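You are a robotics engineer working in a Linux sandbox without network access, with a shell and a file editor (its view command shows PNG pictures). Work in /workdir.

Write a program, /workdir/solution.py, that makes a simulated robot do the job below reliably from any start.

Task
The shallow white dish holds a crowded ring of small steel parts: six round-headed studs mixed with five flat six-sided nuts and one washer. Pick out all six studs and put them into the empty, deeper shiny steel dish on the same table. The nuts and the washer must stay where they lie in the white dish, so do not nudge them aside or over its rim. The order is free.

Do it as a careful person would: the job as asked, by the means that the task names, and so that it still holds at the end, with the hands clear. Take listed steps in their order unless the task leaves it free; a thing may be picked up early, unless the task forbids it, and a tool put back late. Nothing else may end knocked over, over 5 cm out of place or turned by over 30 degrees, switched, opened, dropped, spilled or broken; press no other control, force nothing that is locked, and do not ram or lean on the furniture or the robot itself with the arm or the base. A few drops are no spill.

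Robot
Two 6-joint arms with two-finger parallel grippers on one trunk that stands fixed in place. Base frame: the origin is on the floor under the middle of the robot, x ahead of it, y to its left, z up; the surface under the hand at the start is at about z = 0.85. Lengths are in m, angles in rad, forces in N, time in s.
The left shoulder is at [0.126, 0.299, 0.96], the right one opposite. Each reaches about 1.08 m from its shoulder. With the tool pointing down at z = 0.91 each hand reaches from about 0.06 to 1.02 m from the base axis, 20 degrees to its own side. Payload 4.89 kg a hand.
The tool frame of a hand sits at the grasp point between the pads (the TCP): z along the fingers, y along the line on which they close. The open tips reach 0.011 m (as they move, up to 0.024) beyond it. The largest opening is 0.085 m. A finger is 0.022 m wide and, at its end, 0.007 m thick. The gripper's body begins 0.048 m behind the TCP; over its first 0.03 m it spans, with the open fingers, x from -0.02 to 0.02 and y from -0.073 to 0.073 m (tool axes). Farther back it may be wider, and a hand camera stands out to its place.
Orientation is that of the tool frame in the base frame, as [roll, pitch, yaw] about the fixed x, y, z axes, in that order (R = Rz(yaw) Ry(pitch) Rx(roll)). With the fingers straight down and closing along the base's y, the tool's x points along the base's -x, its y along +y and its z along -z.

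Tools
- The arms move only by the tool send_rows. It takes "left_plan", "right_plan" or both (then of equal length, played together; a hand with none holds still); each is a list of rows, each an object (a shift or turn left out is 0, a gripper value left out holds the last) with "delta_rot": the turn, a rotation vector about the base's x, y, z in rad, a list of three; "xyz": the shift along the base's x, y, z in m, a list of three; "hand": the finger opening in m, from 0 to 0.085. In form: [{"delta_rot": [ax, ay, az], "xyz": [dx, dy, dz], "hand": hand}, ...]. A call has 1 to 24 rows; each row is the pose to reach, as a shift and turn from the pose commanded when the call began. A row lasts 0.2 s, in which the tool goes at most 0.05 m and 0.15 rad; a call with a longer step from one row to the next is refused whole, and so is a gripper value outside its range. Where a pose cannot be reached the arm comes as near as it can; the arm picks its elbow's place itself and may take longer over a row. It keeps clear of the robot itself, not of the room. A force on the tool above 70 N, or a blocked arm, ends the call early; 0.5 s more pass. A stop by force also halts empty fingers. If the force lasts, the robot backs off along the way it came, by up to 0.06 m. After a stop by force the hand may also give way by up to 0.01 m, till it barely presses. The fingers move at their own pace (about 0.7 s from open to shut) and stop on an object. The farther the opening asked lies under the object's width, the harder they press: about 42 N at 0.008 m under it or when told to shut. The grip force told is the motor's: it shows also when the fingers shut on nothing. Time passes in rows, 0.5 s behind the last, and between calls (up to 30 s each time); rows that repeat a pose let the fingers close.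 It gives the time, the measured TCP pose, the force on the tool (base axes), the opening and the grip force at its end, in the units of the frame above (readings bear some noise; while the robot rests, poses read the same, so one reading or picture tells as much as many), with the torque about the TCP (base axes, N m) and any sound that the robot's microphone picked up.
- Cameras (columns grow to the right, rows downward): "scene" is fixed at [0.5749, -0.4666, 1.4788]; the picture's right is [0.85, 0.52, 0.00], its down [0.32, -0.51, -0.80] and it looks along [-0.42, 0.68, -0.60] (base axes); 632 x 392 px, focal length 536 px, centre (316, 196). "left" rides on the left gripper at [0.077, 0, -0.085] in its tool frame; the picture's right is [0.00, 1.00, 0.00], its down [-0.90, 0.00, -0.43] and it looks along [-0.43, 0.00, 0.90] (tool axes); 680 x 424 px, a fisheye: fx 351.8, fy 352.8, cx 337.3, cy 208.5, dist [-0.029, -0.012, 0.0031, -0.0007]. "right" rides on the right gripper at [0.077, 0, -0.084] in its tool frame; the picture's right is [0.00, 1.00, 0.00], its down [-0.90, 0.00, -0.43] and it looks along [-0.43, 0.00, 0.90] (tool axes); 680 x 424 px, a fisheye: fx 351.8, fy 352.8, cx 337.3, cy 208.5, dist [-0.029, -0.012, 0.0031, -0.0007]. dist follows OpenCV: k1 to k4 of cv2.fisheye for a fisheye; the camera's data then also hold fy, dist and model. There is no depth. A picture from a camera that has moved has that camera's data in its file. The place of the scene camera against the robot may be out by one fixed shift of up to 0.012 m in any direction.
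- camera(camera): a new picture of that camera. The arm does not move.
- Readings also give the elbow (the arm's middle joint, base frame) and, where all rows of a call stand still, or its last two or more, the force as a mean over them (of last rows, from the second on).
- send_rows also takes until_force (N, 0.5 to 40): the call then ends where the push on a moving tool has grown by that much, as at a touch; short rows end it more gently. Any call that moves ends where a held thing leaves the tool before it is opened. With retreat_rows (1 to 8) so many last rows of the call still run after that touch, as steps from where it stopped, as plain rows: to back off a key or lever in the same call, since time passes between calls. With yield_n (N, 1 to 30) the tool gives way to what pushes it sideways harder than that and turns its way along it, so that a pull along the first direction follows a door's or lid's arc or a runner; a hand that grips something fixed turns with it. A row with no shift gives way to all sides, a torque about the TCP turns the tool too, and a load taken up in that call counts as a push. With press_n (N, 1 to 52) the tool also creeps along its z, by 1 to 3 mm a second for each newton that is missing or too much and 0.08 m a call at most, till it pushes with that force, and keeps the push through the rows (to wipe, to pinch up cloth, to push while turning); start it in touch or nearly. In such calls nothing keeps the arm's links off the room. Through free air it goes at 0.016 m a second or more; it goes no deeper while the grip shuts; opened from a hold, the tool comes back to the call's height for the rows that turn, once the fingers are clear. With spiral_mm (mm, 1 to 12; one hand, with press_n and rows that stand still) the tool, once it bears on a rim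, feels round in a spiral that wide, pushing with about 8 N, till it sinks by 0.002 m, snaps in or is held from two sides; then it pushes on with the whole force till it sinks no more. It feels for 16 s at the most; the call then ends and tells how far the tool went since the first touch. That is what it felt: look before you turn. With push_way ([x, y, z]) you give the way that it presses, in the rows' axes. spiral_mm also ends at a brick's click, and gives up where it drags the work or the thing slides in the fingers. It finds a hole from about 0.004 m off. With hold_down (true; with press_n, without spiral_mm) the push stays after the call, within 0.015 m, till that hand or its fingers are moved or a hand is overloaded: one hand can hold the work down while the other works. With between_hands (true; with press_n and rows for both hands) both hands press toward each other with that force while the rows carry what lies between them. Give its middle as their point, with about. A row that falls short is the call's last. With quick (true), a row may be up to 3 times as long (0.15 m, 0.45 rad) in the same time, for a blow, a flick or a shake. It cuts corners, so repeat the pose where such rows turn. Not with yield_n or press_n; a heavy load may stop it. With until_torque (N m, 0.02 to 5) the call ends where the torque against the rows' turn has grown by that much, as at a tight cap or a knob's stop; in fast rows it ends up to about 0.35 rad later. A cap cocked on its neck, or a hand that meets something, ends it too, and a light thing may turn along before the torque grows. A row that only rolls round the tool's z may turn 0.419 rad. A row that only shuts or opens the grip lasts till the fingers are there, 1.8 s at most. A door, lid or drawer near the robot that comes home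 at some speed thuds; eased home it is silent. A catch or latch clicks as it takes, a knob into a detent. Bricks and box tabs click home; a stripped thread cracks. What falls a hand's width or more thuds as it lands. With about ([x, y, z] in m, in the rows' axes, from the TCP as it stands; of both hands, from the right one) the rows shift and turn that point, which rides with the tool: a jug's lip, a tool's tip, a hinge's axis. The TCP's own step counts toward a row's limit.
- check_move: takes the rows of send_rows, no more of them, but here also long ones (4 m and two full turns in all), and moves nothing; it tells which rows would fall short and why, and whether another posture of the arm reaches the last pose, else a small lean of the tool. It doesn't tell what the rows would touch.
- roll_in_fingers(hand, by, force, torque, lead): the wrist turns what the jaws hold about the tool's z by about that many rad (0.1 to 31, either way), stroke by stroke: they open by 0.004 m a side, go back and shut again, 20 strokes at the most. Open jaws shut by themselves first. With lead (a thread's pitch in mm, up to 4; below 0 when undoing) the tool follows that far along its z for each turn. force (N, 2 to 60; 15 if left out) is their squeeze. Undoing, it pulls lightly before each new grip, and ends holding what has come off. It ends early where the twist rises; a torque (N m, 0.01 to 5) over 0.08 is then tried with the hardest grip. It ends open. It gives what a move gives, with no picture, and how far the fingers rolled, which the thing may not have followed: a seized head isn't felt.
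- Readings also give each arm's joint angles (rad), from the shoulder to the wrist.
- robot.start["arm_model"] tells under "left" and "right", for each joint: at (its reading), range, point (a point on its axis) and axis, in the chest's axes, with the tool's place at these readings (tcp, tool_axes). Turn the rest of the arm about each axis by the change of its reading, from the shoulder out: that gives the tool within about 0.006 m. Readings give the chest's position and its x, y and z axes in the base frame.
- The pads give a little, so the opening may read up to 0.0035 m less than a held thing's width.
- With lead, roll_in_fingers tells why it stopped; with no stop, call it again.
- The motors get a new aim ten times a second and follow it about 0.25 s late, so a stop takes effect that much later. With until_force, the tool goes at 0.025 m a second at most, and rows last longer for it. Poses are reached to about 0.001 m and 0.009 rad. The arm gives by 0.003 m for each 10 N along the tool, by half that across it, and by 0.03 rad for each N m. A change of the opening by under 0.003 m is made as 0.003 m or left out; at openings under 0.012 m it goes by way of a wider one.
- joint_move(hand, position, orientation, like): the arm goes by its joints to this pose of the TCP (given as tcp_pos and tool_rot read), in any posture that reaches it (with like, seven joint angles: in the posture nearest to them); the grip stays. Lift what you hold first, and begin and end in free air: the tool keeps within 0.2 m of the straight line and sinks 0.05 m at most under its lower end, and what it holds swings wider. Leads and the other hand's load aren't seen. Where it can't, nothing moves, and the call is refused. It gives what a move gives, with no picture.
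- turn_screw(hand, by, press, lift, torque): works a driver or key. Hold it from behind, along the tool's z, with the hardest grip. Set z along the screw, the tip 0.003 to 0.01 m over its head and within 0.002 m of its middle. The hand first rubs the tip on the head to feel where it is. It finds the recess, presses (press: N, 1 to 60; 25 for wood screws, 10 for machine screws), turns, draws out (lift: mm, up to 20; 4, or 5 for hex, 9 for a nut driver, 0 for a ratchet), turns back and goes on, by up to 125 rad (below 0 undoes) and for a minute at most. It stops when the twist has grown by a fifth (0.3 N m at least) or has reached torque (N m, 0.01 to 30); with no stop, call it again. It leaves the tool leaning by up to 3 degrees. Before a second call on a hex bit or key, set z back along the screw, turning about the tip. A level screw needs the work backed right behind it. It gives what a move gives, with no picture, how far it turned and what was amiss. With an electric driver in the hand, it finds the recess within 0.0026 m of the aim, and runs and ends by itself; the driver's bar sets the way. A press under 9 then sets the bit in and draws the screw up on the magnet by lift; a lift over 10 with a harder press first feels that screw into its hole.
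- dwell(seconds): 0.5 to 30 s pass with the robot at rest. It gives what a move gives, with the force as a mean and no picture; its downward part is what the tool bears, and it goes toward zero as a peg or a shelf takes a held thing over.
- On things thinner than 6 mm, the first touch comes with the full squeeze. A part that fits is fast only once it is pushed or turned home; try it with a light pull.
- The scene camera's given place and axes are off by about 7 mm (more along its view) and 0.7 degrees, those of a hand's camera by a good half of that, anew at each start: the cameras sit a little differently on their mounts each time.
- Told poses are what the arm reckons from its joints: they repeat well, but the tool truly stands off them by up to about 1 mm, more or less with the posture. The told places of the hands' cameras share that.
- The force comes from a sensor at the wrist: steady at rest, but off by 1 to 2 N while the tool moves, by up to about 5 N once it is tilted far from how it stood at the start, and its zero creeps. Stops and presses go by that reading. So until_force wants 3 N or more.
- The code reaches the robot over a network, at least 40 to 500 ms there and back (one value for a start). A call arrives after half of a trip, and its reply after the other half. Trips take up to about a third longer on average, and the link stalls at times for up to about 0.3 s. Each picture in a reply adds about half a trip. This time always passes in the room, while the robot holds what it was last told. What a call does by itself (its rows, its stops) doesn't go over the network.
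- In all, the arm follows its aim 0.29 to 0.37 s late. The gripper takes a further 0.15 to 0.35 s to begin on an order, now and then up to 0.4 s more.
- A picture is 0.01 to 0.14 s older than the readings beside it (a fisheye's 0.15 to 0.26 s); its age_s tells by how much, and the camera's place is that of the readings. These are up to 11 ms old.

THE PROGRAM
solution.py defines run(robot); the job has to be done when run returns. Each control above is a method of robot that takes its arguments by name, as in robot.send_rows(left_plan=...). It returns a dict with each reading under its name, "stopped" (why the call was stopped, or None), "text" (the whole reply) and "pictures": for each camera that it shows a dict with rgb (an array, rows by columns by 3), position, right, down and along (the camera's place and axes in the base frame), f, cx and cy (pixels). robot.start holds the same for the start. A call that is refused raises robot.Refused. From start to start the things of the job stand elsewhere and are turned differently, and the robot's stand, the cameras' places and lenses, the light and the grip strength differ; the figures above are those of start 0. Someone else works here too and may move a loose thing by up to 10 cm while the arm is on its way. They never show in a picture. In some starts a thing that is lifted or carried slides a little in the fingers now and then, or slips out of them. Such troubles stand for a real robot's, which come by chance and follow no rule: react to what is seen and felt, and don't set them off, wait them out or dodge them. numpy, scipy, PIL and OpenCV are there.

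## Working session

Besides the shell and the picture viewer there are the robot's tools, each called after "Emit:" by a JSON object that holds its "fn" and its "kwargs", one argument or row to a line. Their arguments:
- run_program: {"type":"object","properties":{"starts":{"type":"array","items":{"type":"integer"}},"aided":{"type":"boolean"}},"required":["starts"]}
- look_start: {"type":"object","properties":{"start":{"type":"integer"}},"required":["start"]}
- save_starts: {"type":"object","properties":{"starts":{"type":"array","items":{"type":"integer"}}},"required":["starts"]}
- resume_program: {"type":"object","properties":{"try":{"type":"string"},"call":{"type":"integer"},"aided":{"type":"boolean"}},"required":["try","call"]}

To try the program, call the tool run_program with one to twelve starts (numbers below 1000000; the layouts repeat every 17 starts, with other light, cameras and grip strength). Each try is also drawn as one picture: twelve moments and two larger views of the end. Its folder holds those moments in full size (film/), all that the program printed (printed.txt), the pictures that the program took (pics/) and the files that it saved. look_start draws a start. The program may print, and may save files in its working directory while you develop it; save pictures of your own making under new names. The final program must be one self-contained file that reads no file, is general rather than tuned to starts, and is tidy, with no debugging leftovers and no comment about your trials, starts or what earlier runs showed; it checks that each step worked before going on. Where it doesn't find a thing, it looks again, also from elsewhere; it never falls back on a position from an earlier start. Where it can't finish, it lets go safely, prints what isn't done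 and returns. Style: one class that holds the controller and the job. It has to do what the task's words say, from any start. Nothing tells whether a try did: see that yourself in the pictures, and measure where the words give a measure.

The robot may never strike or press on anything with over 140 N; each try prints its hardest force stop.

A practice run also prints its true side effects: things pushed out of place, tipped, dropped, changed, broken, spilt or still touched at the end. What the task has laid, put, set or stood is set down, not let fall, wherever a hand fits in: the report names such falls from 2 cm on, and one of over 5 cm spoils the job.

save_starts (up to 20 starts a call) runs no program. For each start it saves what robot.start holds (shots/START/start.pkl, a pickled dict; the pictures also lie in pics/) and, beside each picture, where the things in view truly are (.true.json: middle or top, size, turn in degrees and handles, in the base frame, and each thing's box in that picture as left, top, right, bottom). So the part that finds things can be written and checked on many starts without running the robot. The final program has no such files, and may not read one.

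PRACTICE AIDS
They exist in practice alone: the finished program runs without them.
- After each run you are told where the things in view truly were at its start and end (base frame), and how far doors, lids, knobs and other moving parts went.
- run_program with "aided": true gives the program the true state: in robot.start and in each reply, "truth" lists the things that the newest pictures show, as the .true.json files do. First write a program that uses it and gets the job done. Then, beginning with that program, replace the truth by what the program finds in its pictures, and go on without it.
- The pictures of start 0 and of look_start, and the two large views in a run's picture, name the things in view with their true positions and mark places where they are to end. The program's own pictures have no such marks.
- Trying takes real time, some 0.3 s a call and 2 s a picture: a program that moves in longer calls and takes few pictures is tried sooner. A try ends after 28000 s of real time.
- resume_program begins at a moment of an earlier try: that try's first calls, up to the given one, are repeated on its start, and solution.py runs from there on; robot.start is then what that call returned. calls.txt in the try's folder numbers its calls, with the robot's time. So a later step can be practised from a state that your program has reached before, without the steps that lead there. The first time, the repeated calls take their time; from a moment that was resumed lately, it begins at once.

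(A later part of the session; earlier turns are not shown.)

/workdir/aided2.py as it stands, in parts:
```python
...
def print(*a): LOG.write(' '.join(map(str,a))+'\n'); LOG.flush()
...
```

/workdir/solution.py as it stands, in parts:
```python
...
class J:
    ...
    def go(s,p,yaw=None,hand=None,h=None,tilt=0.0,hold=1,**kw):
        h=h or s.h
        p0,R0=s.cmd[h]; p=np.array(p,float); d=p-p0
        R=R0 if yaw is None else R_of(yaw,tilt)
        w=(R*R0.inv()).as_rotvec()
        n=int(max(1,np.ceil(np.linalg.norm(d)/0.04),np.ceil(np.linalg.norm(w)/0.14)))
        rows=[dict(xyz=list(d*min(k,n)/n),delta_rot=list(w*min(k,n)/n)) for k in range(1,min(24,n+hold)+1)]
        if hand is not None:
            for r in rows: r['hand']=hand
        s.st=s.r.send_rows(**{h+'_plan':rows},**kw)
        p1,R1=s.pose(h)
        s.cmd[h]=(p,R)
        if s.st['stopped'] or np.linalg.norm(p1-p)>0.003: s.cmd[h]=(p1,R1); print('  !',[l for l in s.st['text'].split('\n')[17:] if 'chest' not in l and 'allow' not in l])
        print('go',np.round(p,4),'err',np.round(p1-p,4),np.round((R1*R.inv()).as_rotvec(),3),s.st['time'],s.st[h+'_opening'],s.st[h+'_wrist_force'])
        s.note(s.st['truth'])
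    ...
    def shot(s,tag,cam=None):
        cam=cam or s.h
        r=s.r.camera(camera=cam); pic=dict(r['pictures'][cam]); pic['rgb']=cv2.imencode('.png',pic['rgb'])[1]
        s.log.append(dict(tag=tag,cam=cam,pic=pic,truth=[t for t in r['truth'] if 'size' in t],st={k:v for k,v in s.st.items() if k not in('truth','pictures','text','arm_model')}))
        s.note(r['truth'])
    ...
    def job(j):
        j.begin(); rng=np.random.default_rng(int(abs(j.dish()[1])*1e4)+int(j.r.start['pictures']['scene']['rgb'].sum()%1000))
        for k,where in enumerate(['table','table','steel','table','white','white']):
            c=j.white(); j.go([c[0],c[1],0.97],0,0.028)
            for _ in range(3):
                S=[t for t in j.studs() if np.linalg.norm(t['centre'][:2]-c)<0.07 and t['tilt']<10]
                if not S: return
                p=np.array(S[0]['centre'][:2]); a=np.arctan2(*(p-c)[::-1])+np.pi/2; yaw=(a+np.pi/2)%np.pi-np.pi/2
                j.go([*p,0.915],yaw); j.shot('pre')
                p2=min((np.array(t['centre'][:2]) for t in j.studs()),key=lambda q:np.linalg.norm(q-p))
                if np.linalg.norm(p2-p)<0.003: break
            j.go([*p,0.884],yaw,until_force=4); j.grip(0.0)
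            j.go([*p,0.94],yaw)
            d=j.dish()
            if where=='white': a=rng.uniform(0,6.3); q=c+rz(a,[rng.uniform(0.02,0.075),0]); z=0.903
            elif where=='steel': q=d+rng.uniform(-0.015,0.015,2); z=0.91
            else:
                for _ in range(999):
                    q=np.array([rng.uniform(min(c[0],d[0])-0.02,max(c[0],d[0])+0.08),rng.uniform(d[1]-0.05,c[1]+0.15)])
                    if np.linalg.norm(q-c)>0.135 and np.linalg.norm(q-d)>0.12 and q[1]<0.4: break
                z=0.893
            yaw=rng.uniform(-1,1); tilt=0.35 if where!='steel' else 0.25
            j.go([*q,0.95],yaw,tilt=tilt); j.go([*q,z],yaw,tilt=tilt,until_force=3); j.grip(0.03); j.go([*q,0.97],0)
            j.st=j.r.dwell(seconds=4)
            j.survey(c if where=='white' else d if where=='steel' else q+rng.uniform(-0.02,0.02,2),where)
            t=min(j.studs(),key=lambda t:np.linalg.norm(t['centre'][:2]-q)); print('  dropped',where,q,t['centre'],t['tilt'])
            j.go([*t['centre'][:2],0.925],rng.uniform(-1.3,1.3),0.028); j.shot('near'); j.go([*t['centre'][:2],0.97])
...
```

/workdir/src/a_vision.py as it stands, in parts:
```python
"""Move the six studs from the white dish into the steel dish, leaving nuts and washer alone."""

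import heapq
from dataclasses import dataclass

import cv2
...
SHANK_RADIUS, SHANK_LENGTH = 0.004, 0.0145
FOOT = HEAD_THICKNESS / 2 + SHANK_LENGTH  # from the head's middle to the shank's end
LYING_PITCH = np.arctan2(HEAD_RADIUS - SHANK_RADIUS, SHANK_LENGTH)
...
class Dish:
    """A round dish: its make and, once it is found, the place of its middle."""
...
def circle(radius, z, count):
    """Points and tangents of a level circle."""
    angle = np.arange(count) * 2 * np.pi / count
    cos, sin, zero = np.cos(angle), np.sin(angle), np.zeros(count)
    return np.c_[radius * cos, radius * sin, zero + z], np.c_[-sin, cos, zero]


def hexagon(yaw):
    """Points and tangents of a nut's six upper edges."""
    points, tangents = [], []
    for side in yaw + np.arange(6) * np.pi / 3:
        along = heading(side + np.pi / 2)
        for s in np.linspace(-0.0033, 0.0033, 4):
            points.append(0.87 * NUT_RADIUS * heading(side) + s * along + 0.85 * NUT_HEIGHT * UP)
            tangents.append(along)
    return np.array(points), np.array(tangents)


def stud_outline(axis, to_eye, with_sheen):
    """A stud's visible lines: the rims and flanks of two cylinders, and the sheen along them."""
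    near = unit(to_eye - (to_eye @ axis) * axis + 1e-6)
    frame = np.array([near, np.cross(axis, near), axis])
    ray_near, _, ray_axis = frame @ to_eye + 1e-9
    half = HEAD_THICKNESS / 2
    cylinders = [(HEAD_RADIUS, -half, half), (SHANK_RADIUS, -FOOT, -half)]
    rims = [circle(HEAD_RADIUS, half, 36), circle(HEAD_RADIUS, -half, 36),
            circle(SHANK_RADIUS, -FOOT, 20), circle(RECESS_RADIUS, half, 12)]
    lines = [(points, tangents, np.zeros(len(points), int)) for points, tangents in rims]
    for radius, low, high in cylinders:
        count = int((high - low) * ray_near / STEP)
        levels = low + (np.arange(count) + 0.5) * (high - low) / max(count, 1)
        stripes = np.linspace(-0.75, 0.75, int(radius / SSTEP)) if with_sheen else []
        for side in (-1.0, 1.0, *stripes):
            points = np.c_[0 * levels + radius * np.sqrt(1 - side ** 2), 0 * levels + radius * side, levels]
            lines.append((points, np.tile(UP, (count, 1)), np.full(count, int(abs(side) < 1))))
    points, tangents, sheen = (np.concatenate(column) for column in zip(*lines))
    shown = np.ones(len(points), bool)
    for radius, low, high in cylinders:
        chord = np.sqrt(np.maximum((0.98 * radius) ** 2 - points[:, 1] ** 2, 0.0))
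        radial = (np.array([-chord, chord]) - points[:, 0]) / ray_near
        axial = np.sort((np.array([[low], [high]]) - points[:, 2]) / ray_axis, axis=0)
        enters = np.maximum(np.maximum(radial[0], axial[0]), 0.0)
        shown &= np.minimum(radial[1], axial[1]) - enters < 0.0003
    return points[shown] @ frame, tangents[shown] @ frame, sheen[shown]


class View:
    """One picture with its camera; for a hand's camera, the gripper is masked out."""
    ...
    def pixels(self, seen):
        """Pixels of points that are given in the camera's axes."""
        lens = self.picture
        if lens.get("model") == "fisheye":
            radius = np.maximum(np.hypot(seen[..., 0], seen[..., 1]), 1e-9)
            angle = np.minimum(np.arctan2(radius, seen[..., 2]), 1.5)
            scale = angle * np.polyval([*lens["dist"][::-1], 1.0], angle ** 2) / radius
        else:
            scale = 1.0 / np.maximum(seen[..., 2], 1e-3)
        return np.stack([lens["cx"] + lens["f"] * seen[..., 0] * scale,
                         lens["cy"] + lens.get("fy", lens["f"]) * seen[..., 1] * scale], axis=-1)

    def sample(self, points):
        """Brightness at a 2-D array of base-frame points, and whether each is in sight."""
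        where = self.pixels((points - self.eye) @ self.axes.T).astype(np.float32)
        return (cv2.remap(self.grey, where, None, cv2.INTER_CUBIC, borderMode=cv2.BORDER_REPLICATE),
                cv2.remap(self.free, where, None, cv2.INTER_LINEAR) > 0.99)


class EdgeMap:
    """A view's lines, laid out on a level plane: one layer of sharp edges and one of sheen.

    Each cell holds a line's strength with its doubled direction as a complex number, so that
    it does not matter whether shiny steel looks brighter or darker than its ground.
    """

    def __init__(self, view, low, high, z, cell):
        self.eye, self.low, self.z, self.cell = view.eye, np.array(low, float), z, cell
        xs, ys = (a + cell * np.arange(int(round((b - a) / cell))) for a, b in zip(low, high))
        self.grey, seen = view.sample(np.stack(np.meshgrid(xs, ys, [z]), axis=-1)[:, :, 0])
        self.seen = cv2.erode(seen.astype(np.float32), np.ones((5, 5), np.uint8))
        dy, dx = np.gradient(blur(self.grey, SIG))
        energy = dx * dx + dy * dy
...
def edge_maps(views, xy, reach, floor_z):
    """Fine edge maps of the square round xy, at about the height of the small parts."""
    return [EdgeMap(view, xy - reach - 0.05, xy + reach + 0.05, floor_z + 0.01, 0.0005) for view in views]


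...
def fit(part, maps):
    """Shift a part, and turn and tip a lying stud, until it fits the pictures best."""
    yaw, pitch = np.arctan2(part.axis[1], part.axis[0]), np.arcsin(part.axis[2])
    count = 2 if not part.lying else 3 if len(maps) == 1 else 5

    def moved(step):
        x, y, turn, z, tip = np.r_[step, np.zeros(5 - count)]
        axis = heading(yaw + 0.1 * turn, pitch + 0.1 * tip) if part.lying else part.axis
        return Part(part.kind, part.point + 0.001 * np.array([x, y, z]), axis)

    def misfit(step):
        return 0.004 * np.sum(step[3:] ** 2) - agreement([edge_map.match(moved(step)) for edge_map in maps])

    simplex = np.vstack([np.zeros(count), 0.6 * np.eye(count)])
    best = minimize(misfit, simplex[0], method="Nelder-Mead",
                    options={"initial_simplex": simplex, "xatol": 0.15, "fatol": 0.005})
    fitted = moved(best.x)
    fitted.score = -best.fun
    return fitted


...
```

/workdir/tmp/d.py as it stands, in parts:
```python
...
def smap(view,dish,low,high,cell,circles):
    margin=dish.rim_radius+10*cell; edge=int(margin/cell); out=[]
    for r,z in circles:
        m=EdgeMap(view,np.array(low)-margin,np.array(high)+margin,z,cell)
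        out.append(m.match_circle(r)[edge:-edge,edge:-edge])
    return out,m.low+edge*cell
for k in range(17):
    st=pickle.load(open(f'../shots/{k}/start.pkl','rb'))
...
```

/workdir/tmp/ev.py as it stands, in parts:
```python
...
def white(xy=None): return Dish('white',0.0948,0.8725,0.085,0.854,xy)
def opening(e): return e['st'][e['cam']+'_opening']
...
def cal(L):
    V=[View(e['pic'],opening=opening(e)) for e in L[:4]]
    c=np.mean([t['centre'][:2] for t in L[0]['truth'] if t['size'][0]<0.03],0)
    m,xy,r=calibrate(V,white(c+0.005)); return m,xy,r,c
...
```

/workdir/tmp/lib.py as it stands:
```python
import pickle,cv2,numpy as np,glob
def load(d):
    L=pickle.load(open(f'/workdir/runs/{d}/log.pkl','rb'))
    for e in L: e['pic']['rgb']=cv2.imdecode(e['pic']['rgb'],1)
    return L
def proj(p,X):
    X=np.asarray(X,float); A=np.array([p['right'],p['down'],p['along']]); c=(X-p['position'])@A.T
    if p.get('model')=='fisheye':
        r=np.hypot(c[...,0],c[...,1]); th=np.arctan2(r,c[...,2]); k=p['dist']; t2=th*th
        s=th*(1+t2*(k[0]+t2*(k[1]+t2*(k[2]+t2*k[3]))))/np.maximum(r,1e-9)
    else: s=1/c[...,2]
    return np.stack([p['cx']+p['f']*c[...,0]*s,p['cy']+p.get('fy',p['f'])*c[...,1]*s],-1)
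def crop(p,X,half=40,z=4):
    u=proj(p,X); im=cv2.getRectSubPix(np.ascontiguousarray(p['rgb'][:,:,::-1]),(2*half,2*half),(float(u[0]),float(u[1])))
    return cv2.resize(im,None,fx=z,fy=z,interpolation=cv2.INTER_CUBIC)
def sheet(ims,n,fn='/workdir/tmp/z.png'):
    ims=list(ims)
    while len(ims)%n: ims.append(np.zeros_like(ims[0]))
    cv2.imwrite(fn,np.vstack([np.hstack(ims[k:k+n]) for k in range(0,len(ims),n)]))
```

View /workdir/tmp/all_scene.png

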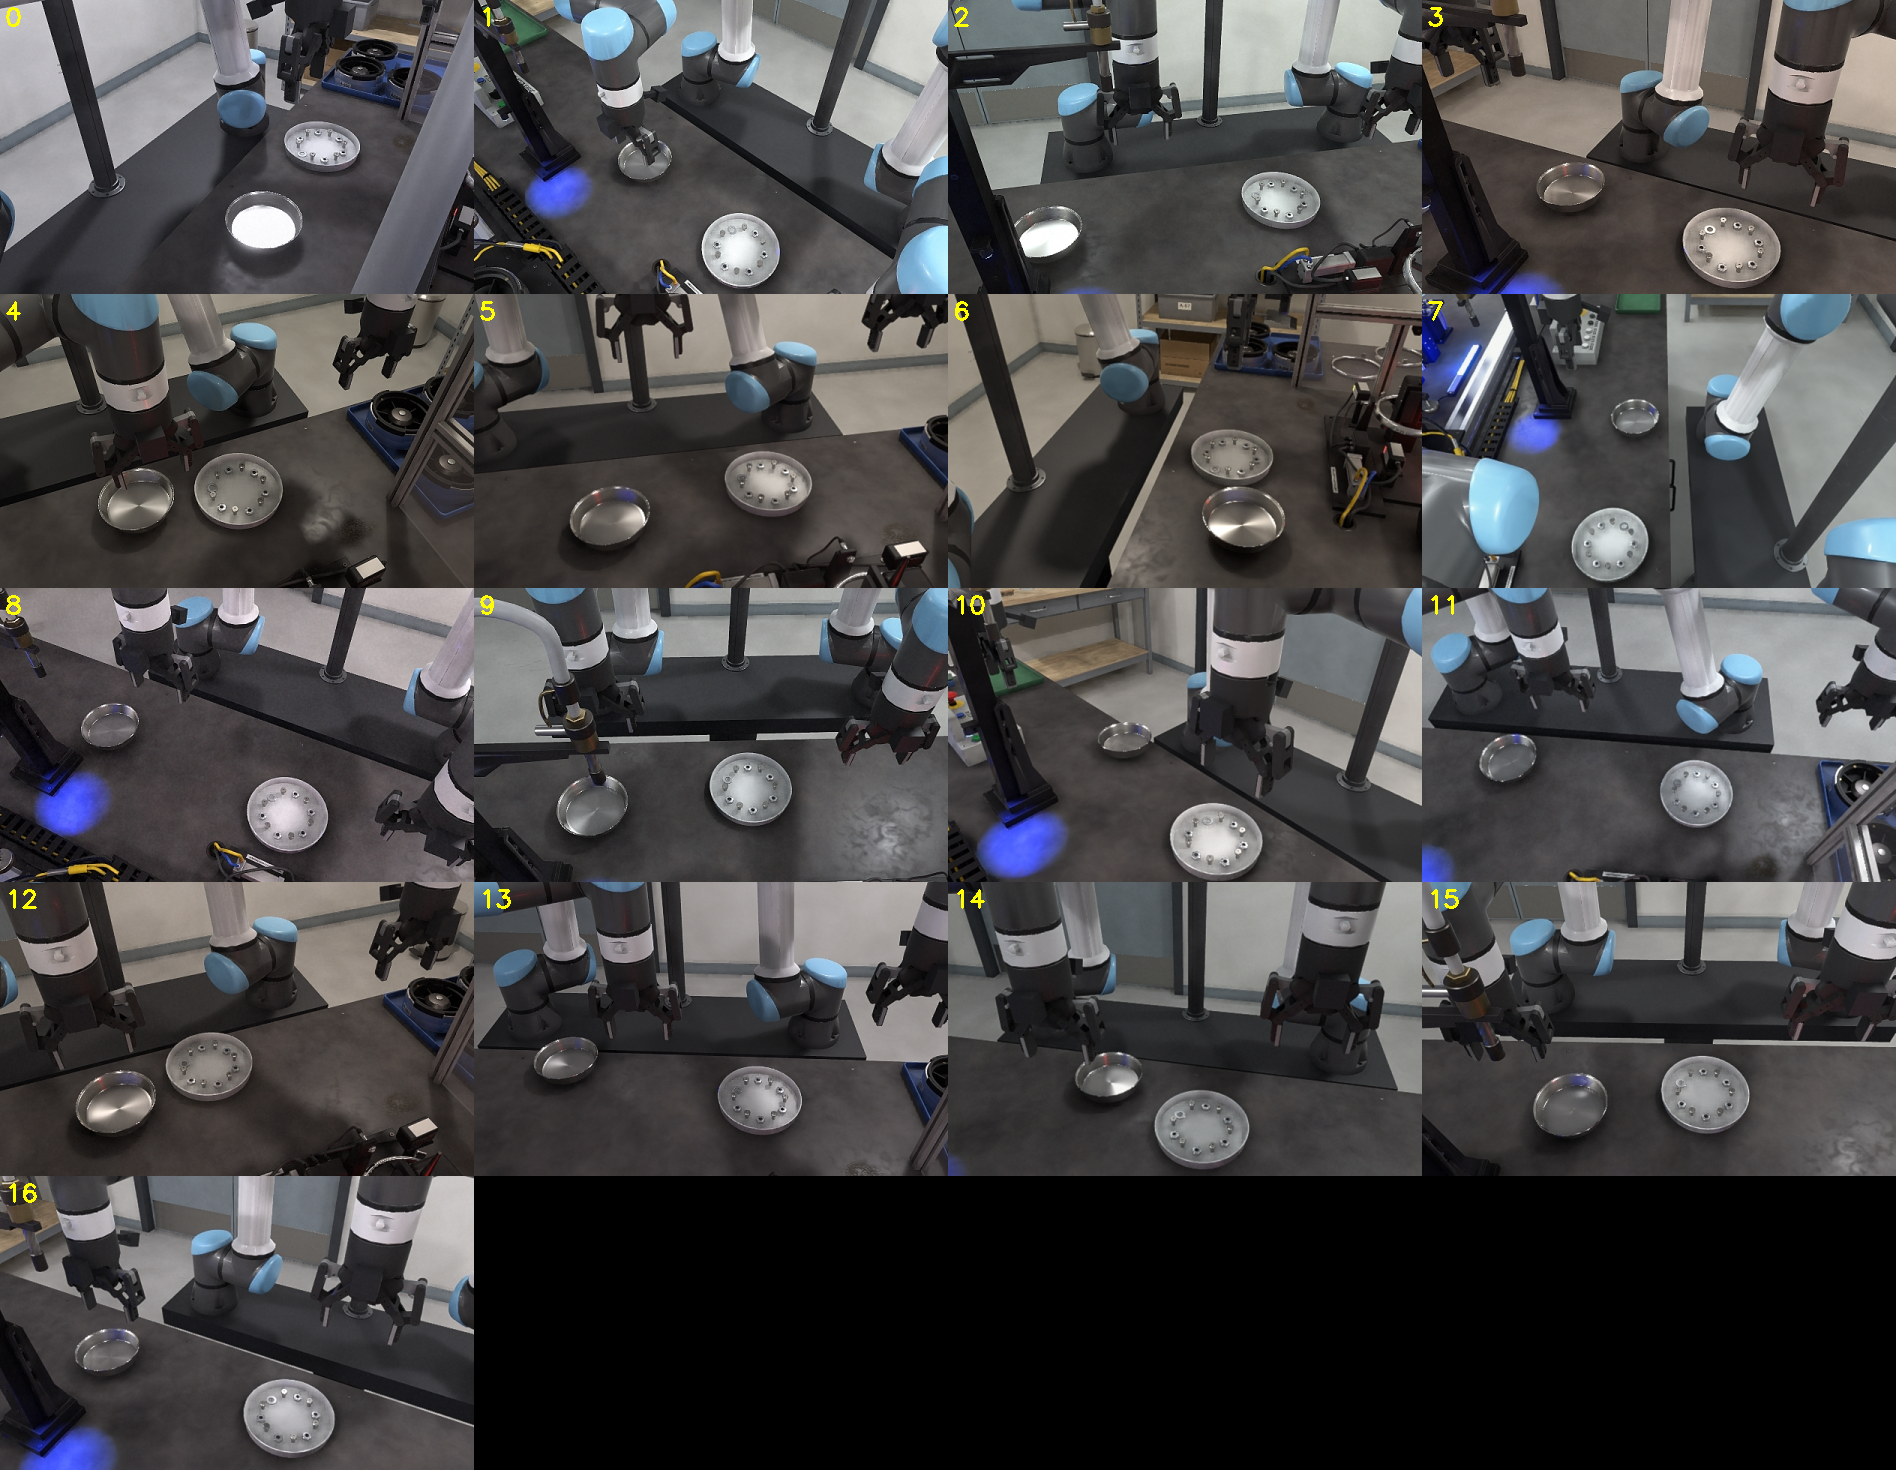

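```bash
cd /workdir/tmp && export OMP_NUM_THREADS=1 OPENBLAS_NUM_THREADS=1 && cat > d2.py <<'E'
from ev import *
from d import smap
E
sed -i 's/^for k in range(17):/for k in range(17 if __name__=="__main__" else 0):/' d.py
cat >> d2.py <<'E'
S=Dish('steel',0.075,0.892,0.058,0.864)
for d in [f'004_start{i}' for i in range(6)]:
    L=load(d); m,xy,r,c=cal(L); print(d,(xy-c)*1000)
    for tag,D in(('steel',S),('put',S),('end',S),('over',white()),('cal',white())):
        out=[]
        for e in [e for e in L if e['tag']==tag][:6:2 if tag!='end' else 1]:
            tr=np.array([t['centre'][:2] for t in e['truth'] if t['name']=='stud dish'][0]) if D is S else xy
            v=View(e['pic'],m,opening(e))
            o,low=smap(v,D,tr-0.11,tr+0.11,0.001,[(D.rim_radius+a,D.rim_z) for a in(0,-0.001,0.001)])
            s=o[0]; X=low+np.stack(np.meshgrid(np.arange(s.shape[1]),np.arange(s.shape[0])),-1)*0.001
            near=np.linalg.norm(X-tr,axis=-1)<0.01
            out.append(f'{o[1].max():.2f} {(s*near).max():.2f} {o[2].max():.2f}/{(s*~near).max():.2f} {np.round((X.reshape(-1,2)[s.argmax()]-tr)*1000)}')
        print('  ',tag,' | '.join(out))
E
python d2.py
```

```text
004_start0 [-0.01  0.78]
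   steel 0.50 0.61 0.56/0.10 [0. 1.] | 0.42 0.57 0.60/0.08 [0. 1.] | 0.47 0.61 0.59/0.08 [0. 1.]
   put 0.47 0.60 0.62/0.15 [0. 0.] | 0.46 0.58 0.55/0.12 [0. 0.] | 0.41 0.51 0.55/0.11 [0. 0.]
   end 0.38 0.75 0.88/0.14 [0. 0.] | 0.42 0.78 0.88/0.13 [1. 1.]
   over 0.55 0.88 0.51/0.14 [0. 0.] | 0.51 0.87 0.53/0.14 [0. 0.] | 0.46 0.87 0.58/0.15 [0. 0.]
   cal 0.50 1.14 0.62/0.13 [0. 0.] | 0.63 1.16 0.55/0.16 [0. 0.]
004_start1 [-0.02  0.1 ]
   steel 0.35 0.49 0.58/0.13 [-1.  1.] | 0.33 0.50 0.62/0.12 [-1.  1.] | 0.32 0.47 0.58/0.12 [-1.  1.]
   put 0.26 0.38 0.54/0.12 [-1.  1.] | 0.34 0.52 0.67/0.13 [-1.  1.] | 0.47 0.55 0.55/0.14 [-1.  1.]
   end 0.32 0.65 0.86/0.13 [-1.  0.] | 0.43 0.70 0.91/0.11 [0. 0.]
   over 0.55 0.82 0.41/0.11 [0. 0.] | 0.51 0.79 0.40/0.11 [0. 0.] | 0.50 0.86 0.45/0.11 [0. 0.]
   cal 0.74 1.07 0.47/0.10 [0. 0.] | 0.73 1.05 0.50/0.11 [0. 0.]
004_start2 [-0.23  0.17]
   steel 0.35 0.46 0.55/0.14 [-1.  1.] | 0.35 0.47 0.56/0.14 [-1.  1.] | 0.35 0.48 0.61/0.14 [-1.  0.]
   put 0.35 0.39 0.57/0.13 [-1.  0.] | 0.30 0.46 0.57/0.10 [-1.  1.] | 0.33 0.38 0.43/0.12 [-1.  1.]
   end 0.30 0.59 1.04/0.17 [0. 0.] | 0.39 0.66 1.01/0.15 [1. 0.]
   over 0.61 0.86 0.42/0.10 [0. 0.] | 0.58 0.85 0.44/0.10 [0. 0.] | 0.61 0.83 0.41/0.10 [0. 0.]
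   cal 0.69 1.14 0.51/0.10 [0. 0.] | 0.76 1.15 0.50/0.10 [0. 0.]
004_start3 [-0.4   0.95]
   steel 0.40 0.54 0.64/0.11 [-1.  1.] | 0.37 0.51 0.58/0.11 [-1.  1.] | 0.37 0.51 0.62/0.11 [-1.  1.]
   put 0.34 0.34 0.53/0.12 [-1.  1.] | 0.32 0.48 0.61/0.11 [-1.  1.] | 0.35 0.44 0.45/0.11 [-1.  1.]
   end 0.33 0.47 0.93/0.13 [-1.  1.] | 0.36 0.49 0.86/0.14 [1. 1.]
   over 0.47 0.84 0.41/0.10 [0. 0.] | 0.52 0.83 0.36/0.11 [0. 0.] | 0.50 0.84 0.39/0.11 [0. 0.]
   cal 0.63 1.09 0.56/0.09 [0. 0.] | 0.65 1.15 0.58/0.09 [0. 0.]
004_start4 [-0.53 -0.42]
   steel 0.37 0.51 0.56/0.11 [-1. -1.] | 0.35 0.50 0.61/0.11 [-1. -1.] | 0.34 0.50 0.62/0.10 [-1. -1.]
   put 0.23 0.36 0.51/0.11 [-1.  0.] | 0.36 0.50 0.64/0.15 [-1. -1.] | 0.37 0.45 0.54/0.11 [-1. -1.]
   end 0.26 0.57 0.84/0.17 [-1. -1.] | 0.36 0.49 0.82/0.17 [-1. -1.]
   over 0.44 0.81 0.43/0.18 [0. 0.] | 0.42 0.79 0.42/0.16 [0. 0.] | 0.45 0.81 0.42/0.17 [0. 0.]
   cal 0.66 1.04 0.52/0.12 [0. 0.] | 0.56 1.09 0.58/0.17 [0. 0.]
004_start5 [-0.22  0.11]
   steel 0.37 0.47 0.64/0.11 [-2.  0.] | 0.35 0.46 0.60/0.11 [-2.  0.] | 0.35 0.45 0.62/0.11 [-2.  0.]
   put 0.22 0.41 0.49/0.11 [-2.  0.] | 0.35 0.45 0.63/0.11 [-2.  0.] | 0.36 0.43 0.57/0.13 [-1.  0.]
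   end 0.37 0.44 0.87/0.17 [0. 0.] | 0.38 0.42 0.82/0.12 [0. 0.]
   over 0.34 0.78 0.42/0.15 [0. 0.] | 0.32 0.79 0.44/0.15 [-1.  0.] | 0.33 0.82 0.44/0.16 [0. 0.]
   cal 0.50 1.03 0.75/0.14 [0. 0.] | 0.58 1.07 0.62/0.16 [0. 0.]
```

```bash
cd /workdir/tmp && cat > t.py <<'E'
from lib import *
L=load('004_start3'); L2=load('004_start1')
g=lambda L,t,k:[e for e in L if e['tag']==t][k]['pic']['rgb'][:,:,::-1]
sheet([g(L,'steel',4),g(L,'end',0),g(L,'pre',1),g(L2,'steel',4),g(L2,'end',0),g(L2,'pre',1)],3)
E
python t.py
```

```text
(no output)
```

View /workdir/tmp/z.png

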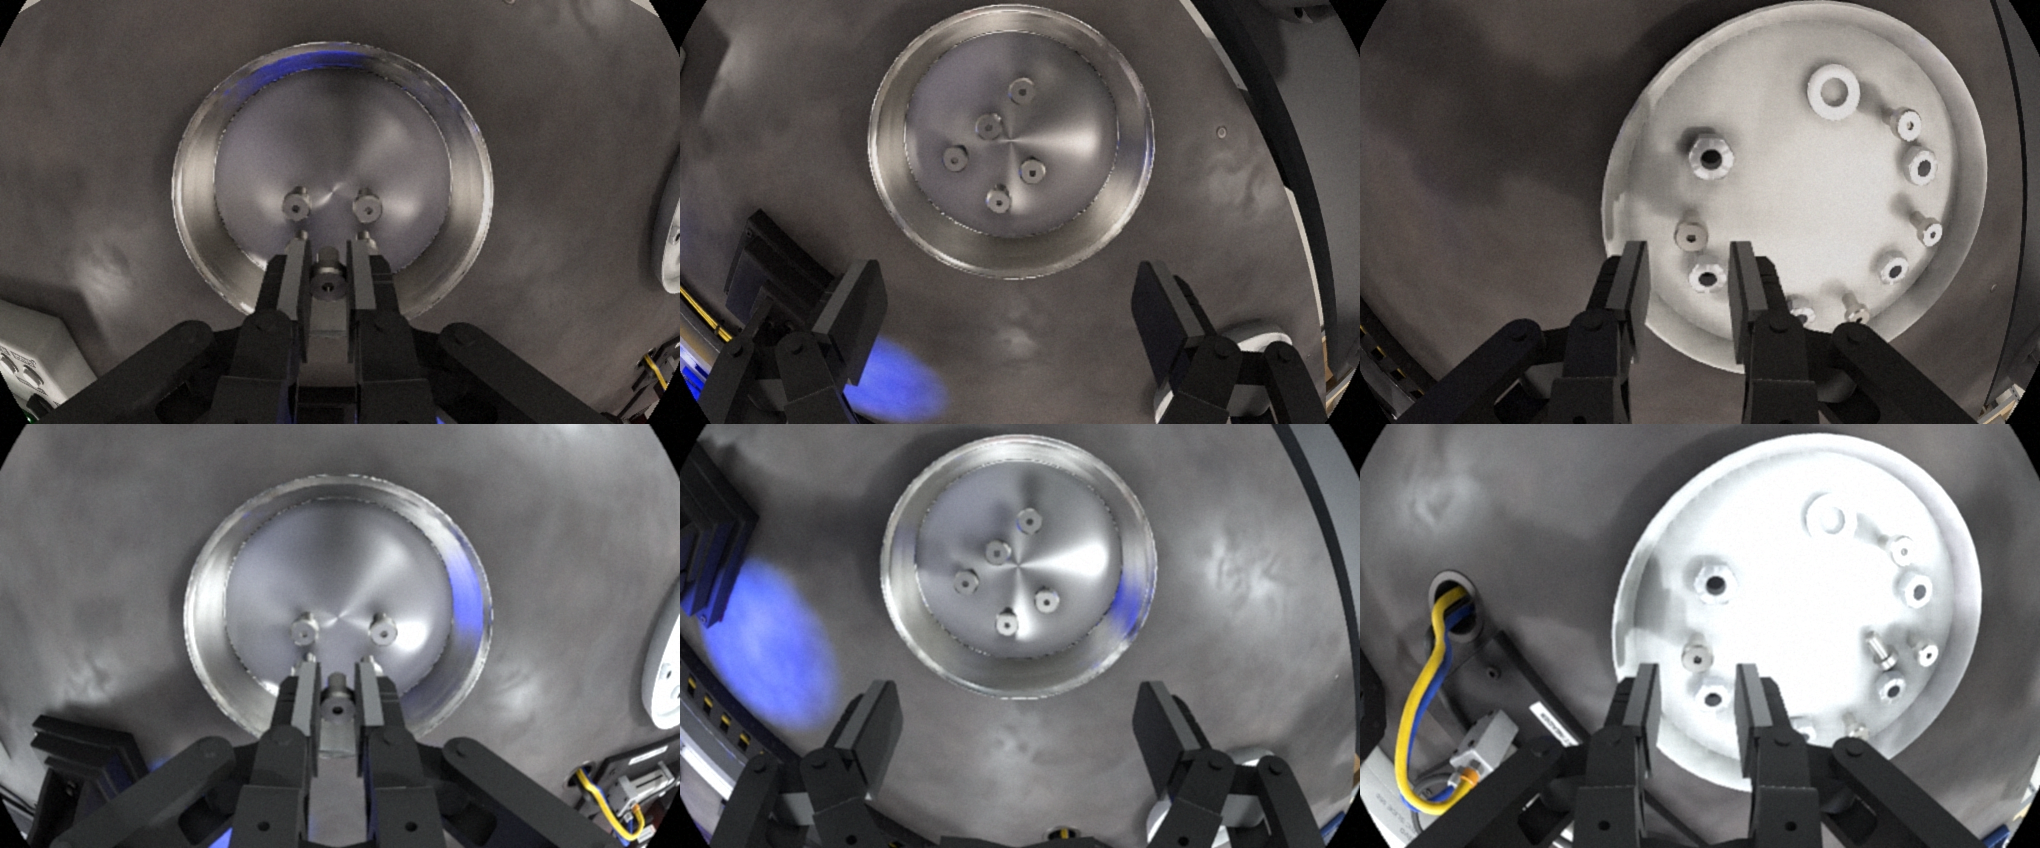

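```bash
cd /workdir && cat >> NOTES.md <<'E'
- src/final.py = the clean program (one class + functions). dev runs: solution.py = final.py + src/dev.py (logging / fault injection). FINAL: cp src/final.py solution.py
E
cat > src/final.py <<'E'
"""Move the six studs from the white dish into the steel dish, leaving nuts and washer alone.

The parts are found by matching their outlines to hand-camera pictures from several sides.
Each stud is gripped where the fingers keep clear of its neighbours, and is set down by touch.
"""

import heapq
import itertools
from collections import namedtuple

import cv2
import numpy as np
from numpy.lib.stride_tricks import sliding_window_view
from scipy.ndimage import map_coordinates
from scipy.optimize import least_squares, minimize
from scipy.spatial.transform import Rotation

Dish = namedtuple("Dish", "name rim_radius rim_z floor_radius floor_z")
# A stud's point is the middle of its head, and its axis runs from foot to head.
Part = namedtuple("Part", "kind point axis score", defaults=[0.0])
View = namedtuple("View", "picture grey free eye axes")
EdgeMap = namedtuple("EdgeMap", "eye low z cell layers seen")
Grasp = namedtuple("Grasp", "merit stud floor_z point yaw width opening")

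UP = np.array([0.0, 0.0, 1.0])
SIDES = {"left": 1, "right": -1}

# The bench and the things on it.
TABLE_Z = 0.85
BENCH_LOW, BENCH_HIGH = np.array([0.2, -0.62]), np.array([0.56, 0.48])  # the free strip of the table
WHITE = Dish("white dish", 0.0948, 0.8725, 0.085, 0.854)
STEEL = Dish("steel dish", 0.076, 0.892, 0.058, 0.864)
STUDS = 6
HEAD_RADIUS, HEAD_THICKNESS, RECESS_RADIUS = 0.00675, 0.005, 0.0018
SHANK_RADIUS, SHANK_LENGTH = 0.004, 0.0145
FOOT = HEAD_THICKNESS / 2 + SHANK_LENGTH  # from the head's middle to the shank's end
LYING_PITCH = np.arctan2(HEAD_RADIUS - SHANK_RADIUS, SHANK_LENGTH)
NUT_RADIUS, NUT_HOLE, NUT_HEIGHT = 0.0095, 0.004, 0.008
WASHER_RADIUS, WASHER_HOLE, WASHER_HEIGHT = 0.012, 0.00625, 0.0025

# The gripper.
TIP, TIP_WIDE_OPEN = 0.0235, 0.011  # how far the fingertips reach beyond the TCP
FINGER_WIDTH, FINGER_THICKNESS = 0.022, 0.0075
WIDE_OPEN, EMPTY = 0.085, 0.003
RELEASE = 0.009  # how much the fingers open to let go
TOUCH = 4.0  # N

# Heights and ways.
HOVER_Z, OVERVIEW_Z, TRAVEL_Z = 0.932, 1.12, 1.22
CARRY_Z = STEEL.rim_z + 0.012  # of a carried stud's lowest point
PARKING = [(0.36, 0.55), (0.15, 0.83), (-0.1, 0.87)]  # of the left hand; mirrored for the right
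LOOKOUTS = [(0.38, 0.45), (0.38, 0.22)]
CALIBRATION_VIEWS = [(OVERVIEW_Z, 0.0), (1.0, 1.2), (1.0, -1.2), (1.0, 0.0)]  # height, yaw
FIRST_LOOK = [(0.985, yaw) for yaw in (0.9, -0.9, 0.0)]
SECOND_LOOK = [(0.995, yaw) for yaw in (-1.3, -0.45, 1.3, 0.45)]

# Scores of a match, and patience.
FAINT, LIKELY, CLEAR = 0.23, 0.3, 0.4
MAX_PICKS, MAX_TRIES_PER_STUD = 30, 4


# Geometry

def unit(vector):
    return vector / max(np.linalg.norm(vector), 1e-12)


def distance(a, b):
    """The level distance between two points."""
    return np.linalg.norm(np.subtract(a[:2], b[:2]))


def heading(yaw, pitch=0.0):
    return np.array([np.cos(yaw) * np.cos(pitch), np.sin(yaw) * np.cos(pitch), np.sin(pitch)])


def finger_axes(yaw):
    """The level directions along the pads and along the closing line."""
    return np.array([heading(yaw)[:2], heading(yaw + np.pi / 2)[:2]])


def pointing_down(yaw):
    """The tool's orientation; at yaw 0 the camera is on the robot's side of the hand."""
    return Rotation.from_euler("xyz", [np.pi, 0.0, np.pi + yaw])


def circle(radius, z, count):
    """Points and tangents of a level circle."""
    angle = np.arange(count) * 2 * np.pi / count
    cos, sin, zero = np.cos(angle), np.sin(angle), np.zeros(count)
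    return np.c_[radius * cos, radius * sin, zero + z], np.c_[-sin, cos, zero]


def grid(low, high, step):
    """The points of a level rectangle, as an array of rows by columns by (x, y)."""
    xs, ys = (a + step * np.arange(int(round((b - a) / step))) for a, b in zip(low, high))
    return np.stack(np.meshgrid(xs, ys), axis=-1)


# Shapes of the parts

def is_lying(part):
    return part.kind == "stud" and abs(part.axis[2]) < 0.99


def resting_poses(floor_z, among_nuts):
    """The ways in which parts can rest on a level floor, as (kind, height, axis)."""
    lying_z = floor_z + HEAD_RADIUS * np.cos(LYING_PITCH) + HEAD_THICKNESS / 2 * np.sin(LYING_PITCH)
    poses = [("stud", floor_z + FOOT, UP), ("stud", floor_z + HEAD_THICKNESS / 2, -UP)]
    poses += [("stud", lying_z, heading(yaw, LYING_PITCH)) for yaw in np.radians(range(0, 360, 12))]
    if among_nuts:
        poses += [("stud", floor_z + 0.015, heading(yaw, np.pi / 4)) for yaw in np.radians(range(0, 360, 20))]
        poses += [("nut", floor_z, heading(yaw)) for yaw in np.radians(range(0, 60, 15))]
        poses += [("washer", floor_z, UP)]
    return poses


def footprint(part):
    """The room that a part takes, as discs: rows of x, y, radius and top z."""
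    x, y, z = part.point
    if part.kind == "nut":
        return np.array([[x, y, NUT_RADIUS, z + NUT_HEIGHT]])
    if part.kind == "washer":
        return np.array([[x, y, WASHER_RADIUS, z + WASHER_HEIGHT]])
    if not is_lying(part):
        return np.array([[x, y, HEAD_RADIUS, z + (HEAD_THICKNESS / 2 if part.axis[2] > 0 else FOOT)]])
    across = unit(np.cross(UP, part.axis))
    head = [(part.point + s * across, 0.0032, HEAD_RADIUS) for s in (-0.0038, 0.0, 0.0038)]
    shank = [(part.point - s * part.axis, 0.0043, SHANK_RADIUS) for s in (0.005, 0.009, 0.0135)]
    return np.array([[p[0], p[1], radius, p[2] + rise] for p, radius, rise in head + shank])


def wall(dish, xy):
    """A dish's sloping wall, as two rings of discs."""
    rings = [circle(dish.floor_radius + 0.003, dish.floor_z + 0.012, 180)[0],
             circle(dish.rim_radius - 0.002, dish.rim_z, 180)[0]]
    return np.insert(np.vstack(rings) + [*xy, 0.0], 2, 0.002, axis=1)


def outline(part, eye):
    """The lines that show from an eye: offsets from the part's point, tangents, and which are sheen."""
    if part.kind == "stud":
        return stud_outline(part.axis, unit(eye - part.point), is_lying(part))
    if part.kind == "washer":
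        edges = [circle(WASHER_HOLE, WASHER_HEIGHT, 24), circle(WASHER_RADIUS, WASHER_HEIGHT, 36)]
    else:
        edges = [circle(NUT_HOLE, NUT_HEIGHT, 30), hexagon(np.arctan2(part.axis[1], part.axis[0]))]
    points, tangents = (np.concatenate(column) for column in zip(*edges))
    return points, tangents, np.full(len(points), int(part.kind == "washer"))


def hexagon(yaw):
    """Points and tangents of a nut's six upper edges."""
    points, tangents = [], []
    for side in yaw + np.arange(6) * np.pi / 3:
        along = heading(side + np.pi / 2)
        for s in np.linspace(-0.0033, 0.0033, 4):
            points.append(0.87 * NUT_RADIUS * heading(side) + s * along + 0.85 * NUT_HEIGHT * UP)
            tangents.append(along)
    return np.array(points), np.array(tangents)


def stud_outline(axis, to_eye, with_sheen):
    """A stud's visible lines: the rims and flanks of two cylinders, and the sheen along them."""
    near = unit(to_eye - (to_eye @ axis) * axis + 1e-6)
    frame = np.array([near, np.cross(axis, near), axis])
    ray_near, _, ray_axis = frame @ to_eye + 1e-9
    half = HEAD_THICKNESS / 2
    cylinders = [(HEAD_RADIUS, -half, half), (SHANK_RADIUS, -FOOT, -half)]
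    rims = [circle(HEAD_RADIUS, half, 36), circle(HEAD_RADIUS, -half, 36),
            circle(SHANK_RADIUS, -FOOT, 20), circle(RECESS_RADIUS, half, 12)]
    lines = [(points, tangents, np.zeros(len(points), int)) for points, tangents in rims]
    for radius, low, high in cylinders:
        count = int((high - low) * ray_near / 0.0012)
        levels = low + (np.arange(count) + 0.5) * (high - low) / max(count, 1)
        stripes = np.linspace(-0.75, 0.75, int(radius / 0.001)) if with_sheen else []
        for side in (-1.0, 1.0, *stripes):
            points = np.c_[np.full((count, 2), [radius * np.sqrt(1 - side ** 2), radius * side]), levels]
            lines.append((points, np.tile(UP, (count, 1)), np.full(count, int(abs(side) < 1))))
    points, tangents, sheen = (np.concatenate(column) for column in zip(*lines))
    shown = np.ones(len(points), bool)
    for radius, low, high in cylinders:
        chord = np.sqrt(np.maximum((0.98 * radius) ** 2 - points[:, 1] ** 2, 0.0))
        radial = (np.array([-chord, chord]) - points[:, 0]) / ray_near
        axial = np.sort((np.array([[low], [high]]) - points[:, 2]) / ray_axis, axis=0)
        enters = np.maximum(np.maximum(radial[0], axial[0]), 0.0)
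        shown &= np.minimum(radial[1], axial[1]) - enters < 0.0003
    return points[shown] @ frame, tangents[shown] @ frame, sheen[shown]


# Pictures

def pixels(picture, seen):
    """Pixels of points that are given in the camera's axes."""
    if picture.get("model") == "fisheye":
        radius = np.maximum(np.hypot(seen[..., 0], seen[..., 1]), 1e-9)
        angle = np.minimum(np.arctan2(radius, seen[..., 2]), 1.5)
        scale = angle * np.polyval([*picture["dist"][::-1], 1.0], angle ** 2) / radius
    else:
        scale = 1.0 / np.maximum(seen[..., 2], 1e-3)
    return np.stack([picture["cx"] + picture["f"] * seen[..., 0] * scale,
                     picture["cy"] + picture.get("fy", picture["f"]) * seen[..., 1] * scale], axis=-1)


def make_view(picture, opening=None):
    """A picture with its told camera pose; for a hand's camera, the gripper is masked out."""
    grey = np.log(picture["rgb"].astype(np.float32).mean(axis=2) + 20.0)
    free = np.zeros(grey.shape, np.float32)
    free[2:-2, 2:-2] = 1.0
    if opening is not None:
        tool_to_camera = np.array([[0.0, 1.0, 0.0], [-0.903, 0.0, -0.43], [-0.43, 0.0, 0.903]])
        tip = np.interp(opening, [0.04, WIDE_OPEN], [TIP, TIP_WIDE_OPEN]) + 0.006
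        inner = opening / 2 - 0.006 if opening > 0.02 else 0.0
        profile = [(inner, tip), (opening / 2 + 0.016, tip), (inner, -0.08), (0.12, -0.045)]
        for side in (-1, 1):
            corners = np.array([[x, side * y, z] for x in (-0.016, 0.016) for y, z in profile])
            seen = (corners - [0.077, 0.0, -0.085]) @ tool_to_camera.T
            cv2.fillConvexPoly(free, cv2.convexHull(pixels(picture, seen).astype(np.int32)), 0.0)
    axes = np.array([picture[key] for key in ("right", "down", "along")], float)
    return View(picture, grey, free, np.array(picture["position"], float), axes)


def remounted(view, mount):
    """The view with its camera shifted and turned in its own axes."""
    return view._replace(eye=view.eye + mount[:3] @ view.axes,
                         axes=Rotation.from_rotvec(mount[3:]).as_matrix() @ view.axes)


def sample(view, points):
    """Brightness at a 2-D array of base-frame points, and whether each is in sight."""
    where = pixels(view.picture, (points - view.eye) @ view.axes.T).astype(np.float32)
    return (cv2.remap(view.grey, where, None, cv2.INTER_CUBIC, borderMode=cv2.BORDER_REPLICATE),
            cv2.remap(view.free, where, None, cv2.INTER_LINEAR) > 0.99)


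def blur(image, sigma):
    return cv2.GaussianBlur(image, (0, 0), sigma)


def make_edge_map(view, low, high, z, cell):
    """A view's lines, laid out on a level plane: one layer of sharp edges and one of sheen.

    Each cell holds a line's strength with its doubled direction as a complex number, so that
    it does not matter whether shiny steel looks brighter or darker than its ground.
    """
    grey, in_sight = sample(view, np.insert(grid(low, high, cell), 2, z, axis=-1))
    seen = cv2.erode(in_sight.astype(np.float32), np.ones((5, 5), np.uint8))
    dy, dx = np.gradient(blur(grey, 0.8))
    energy = dx * dx + dy * dy
    noise = 4 * np.median(energy[in_sight]) + 1e-5 if in_sight.any() else 1.0
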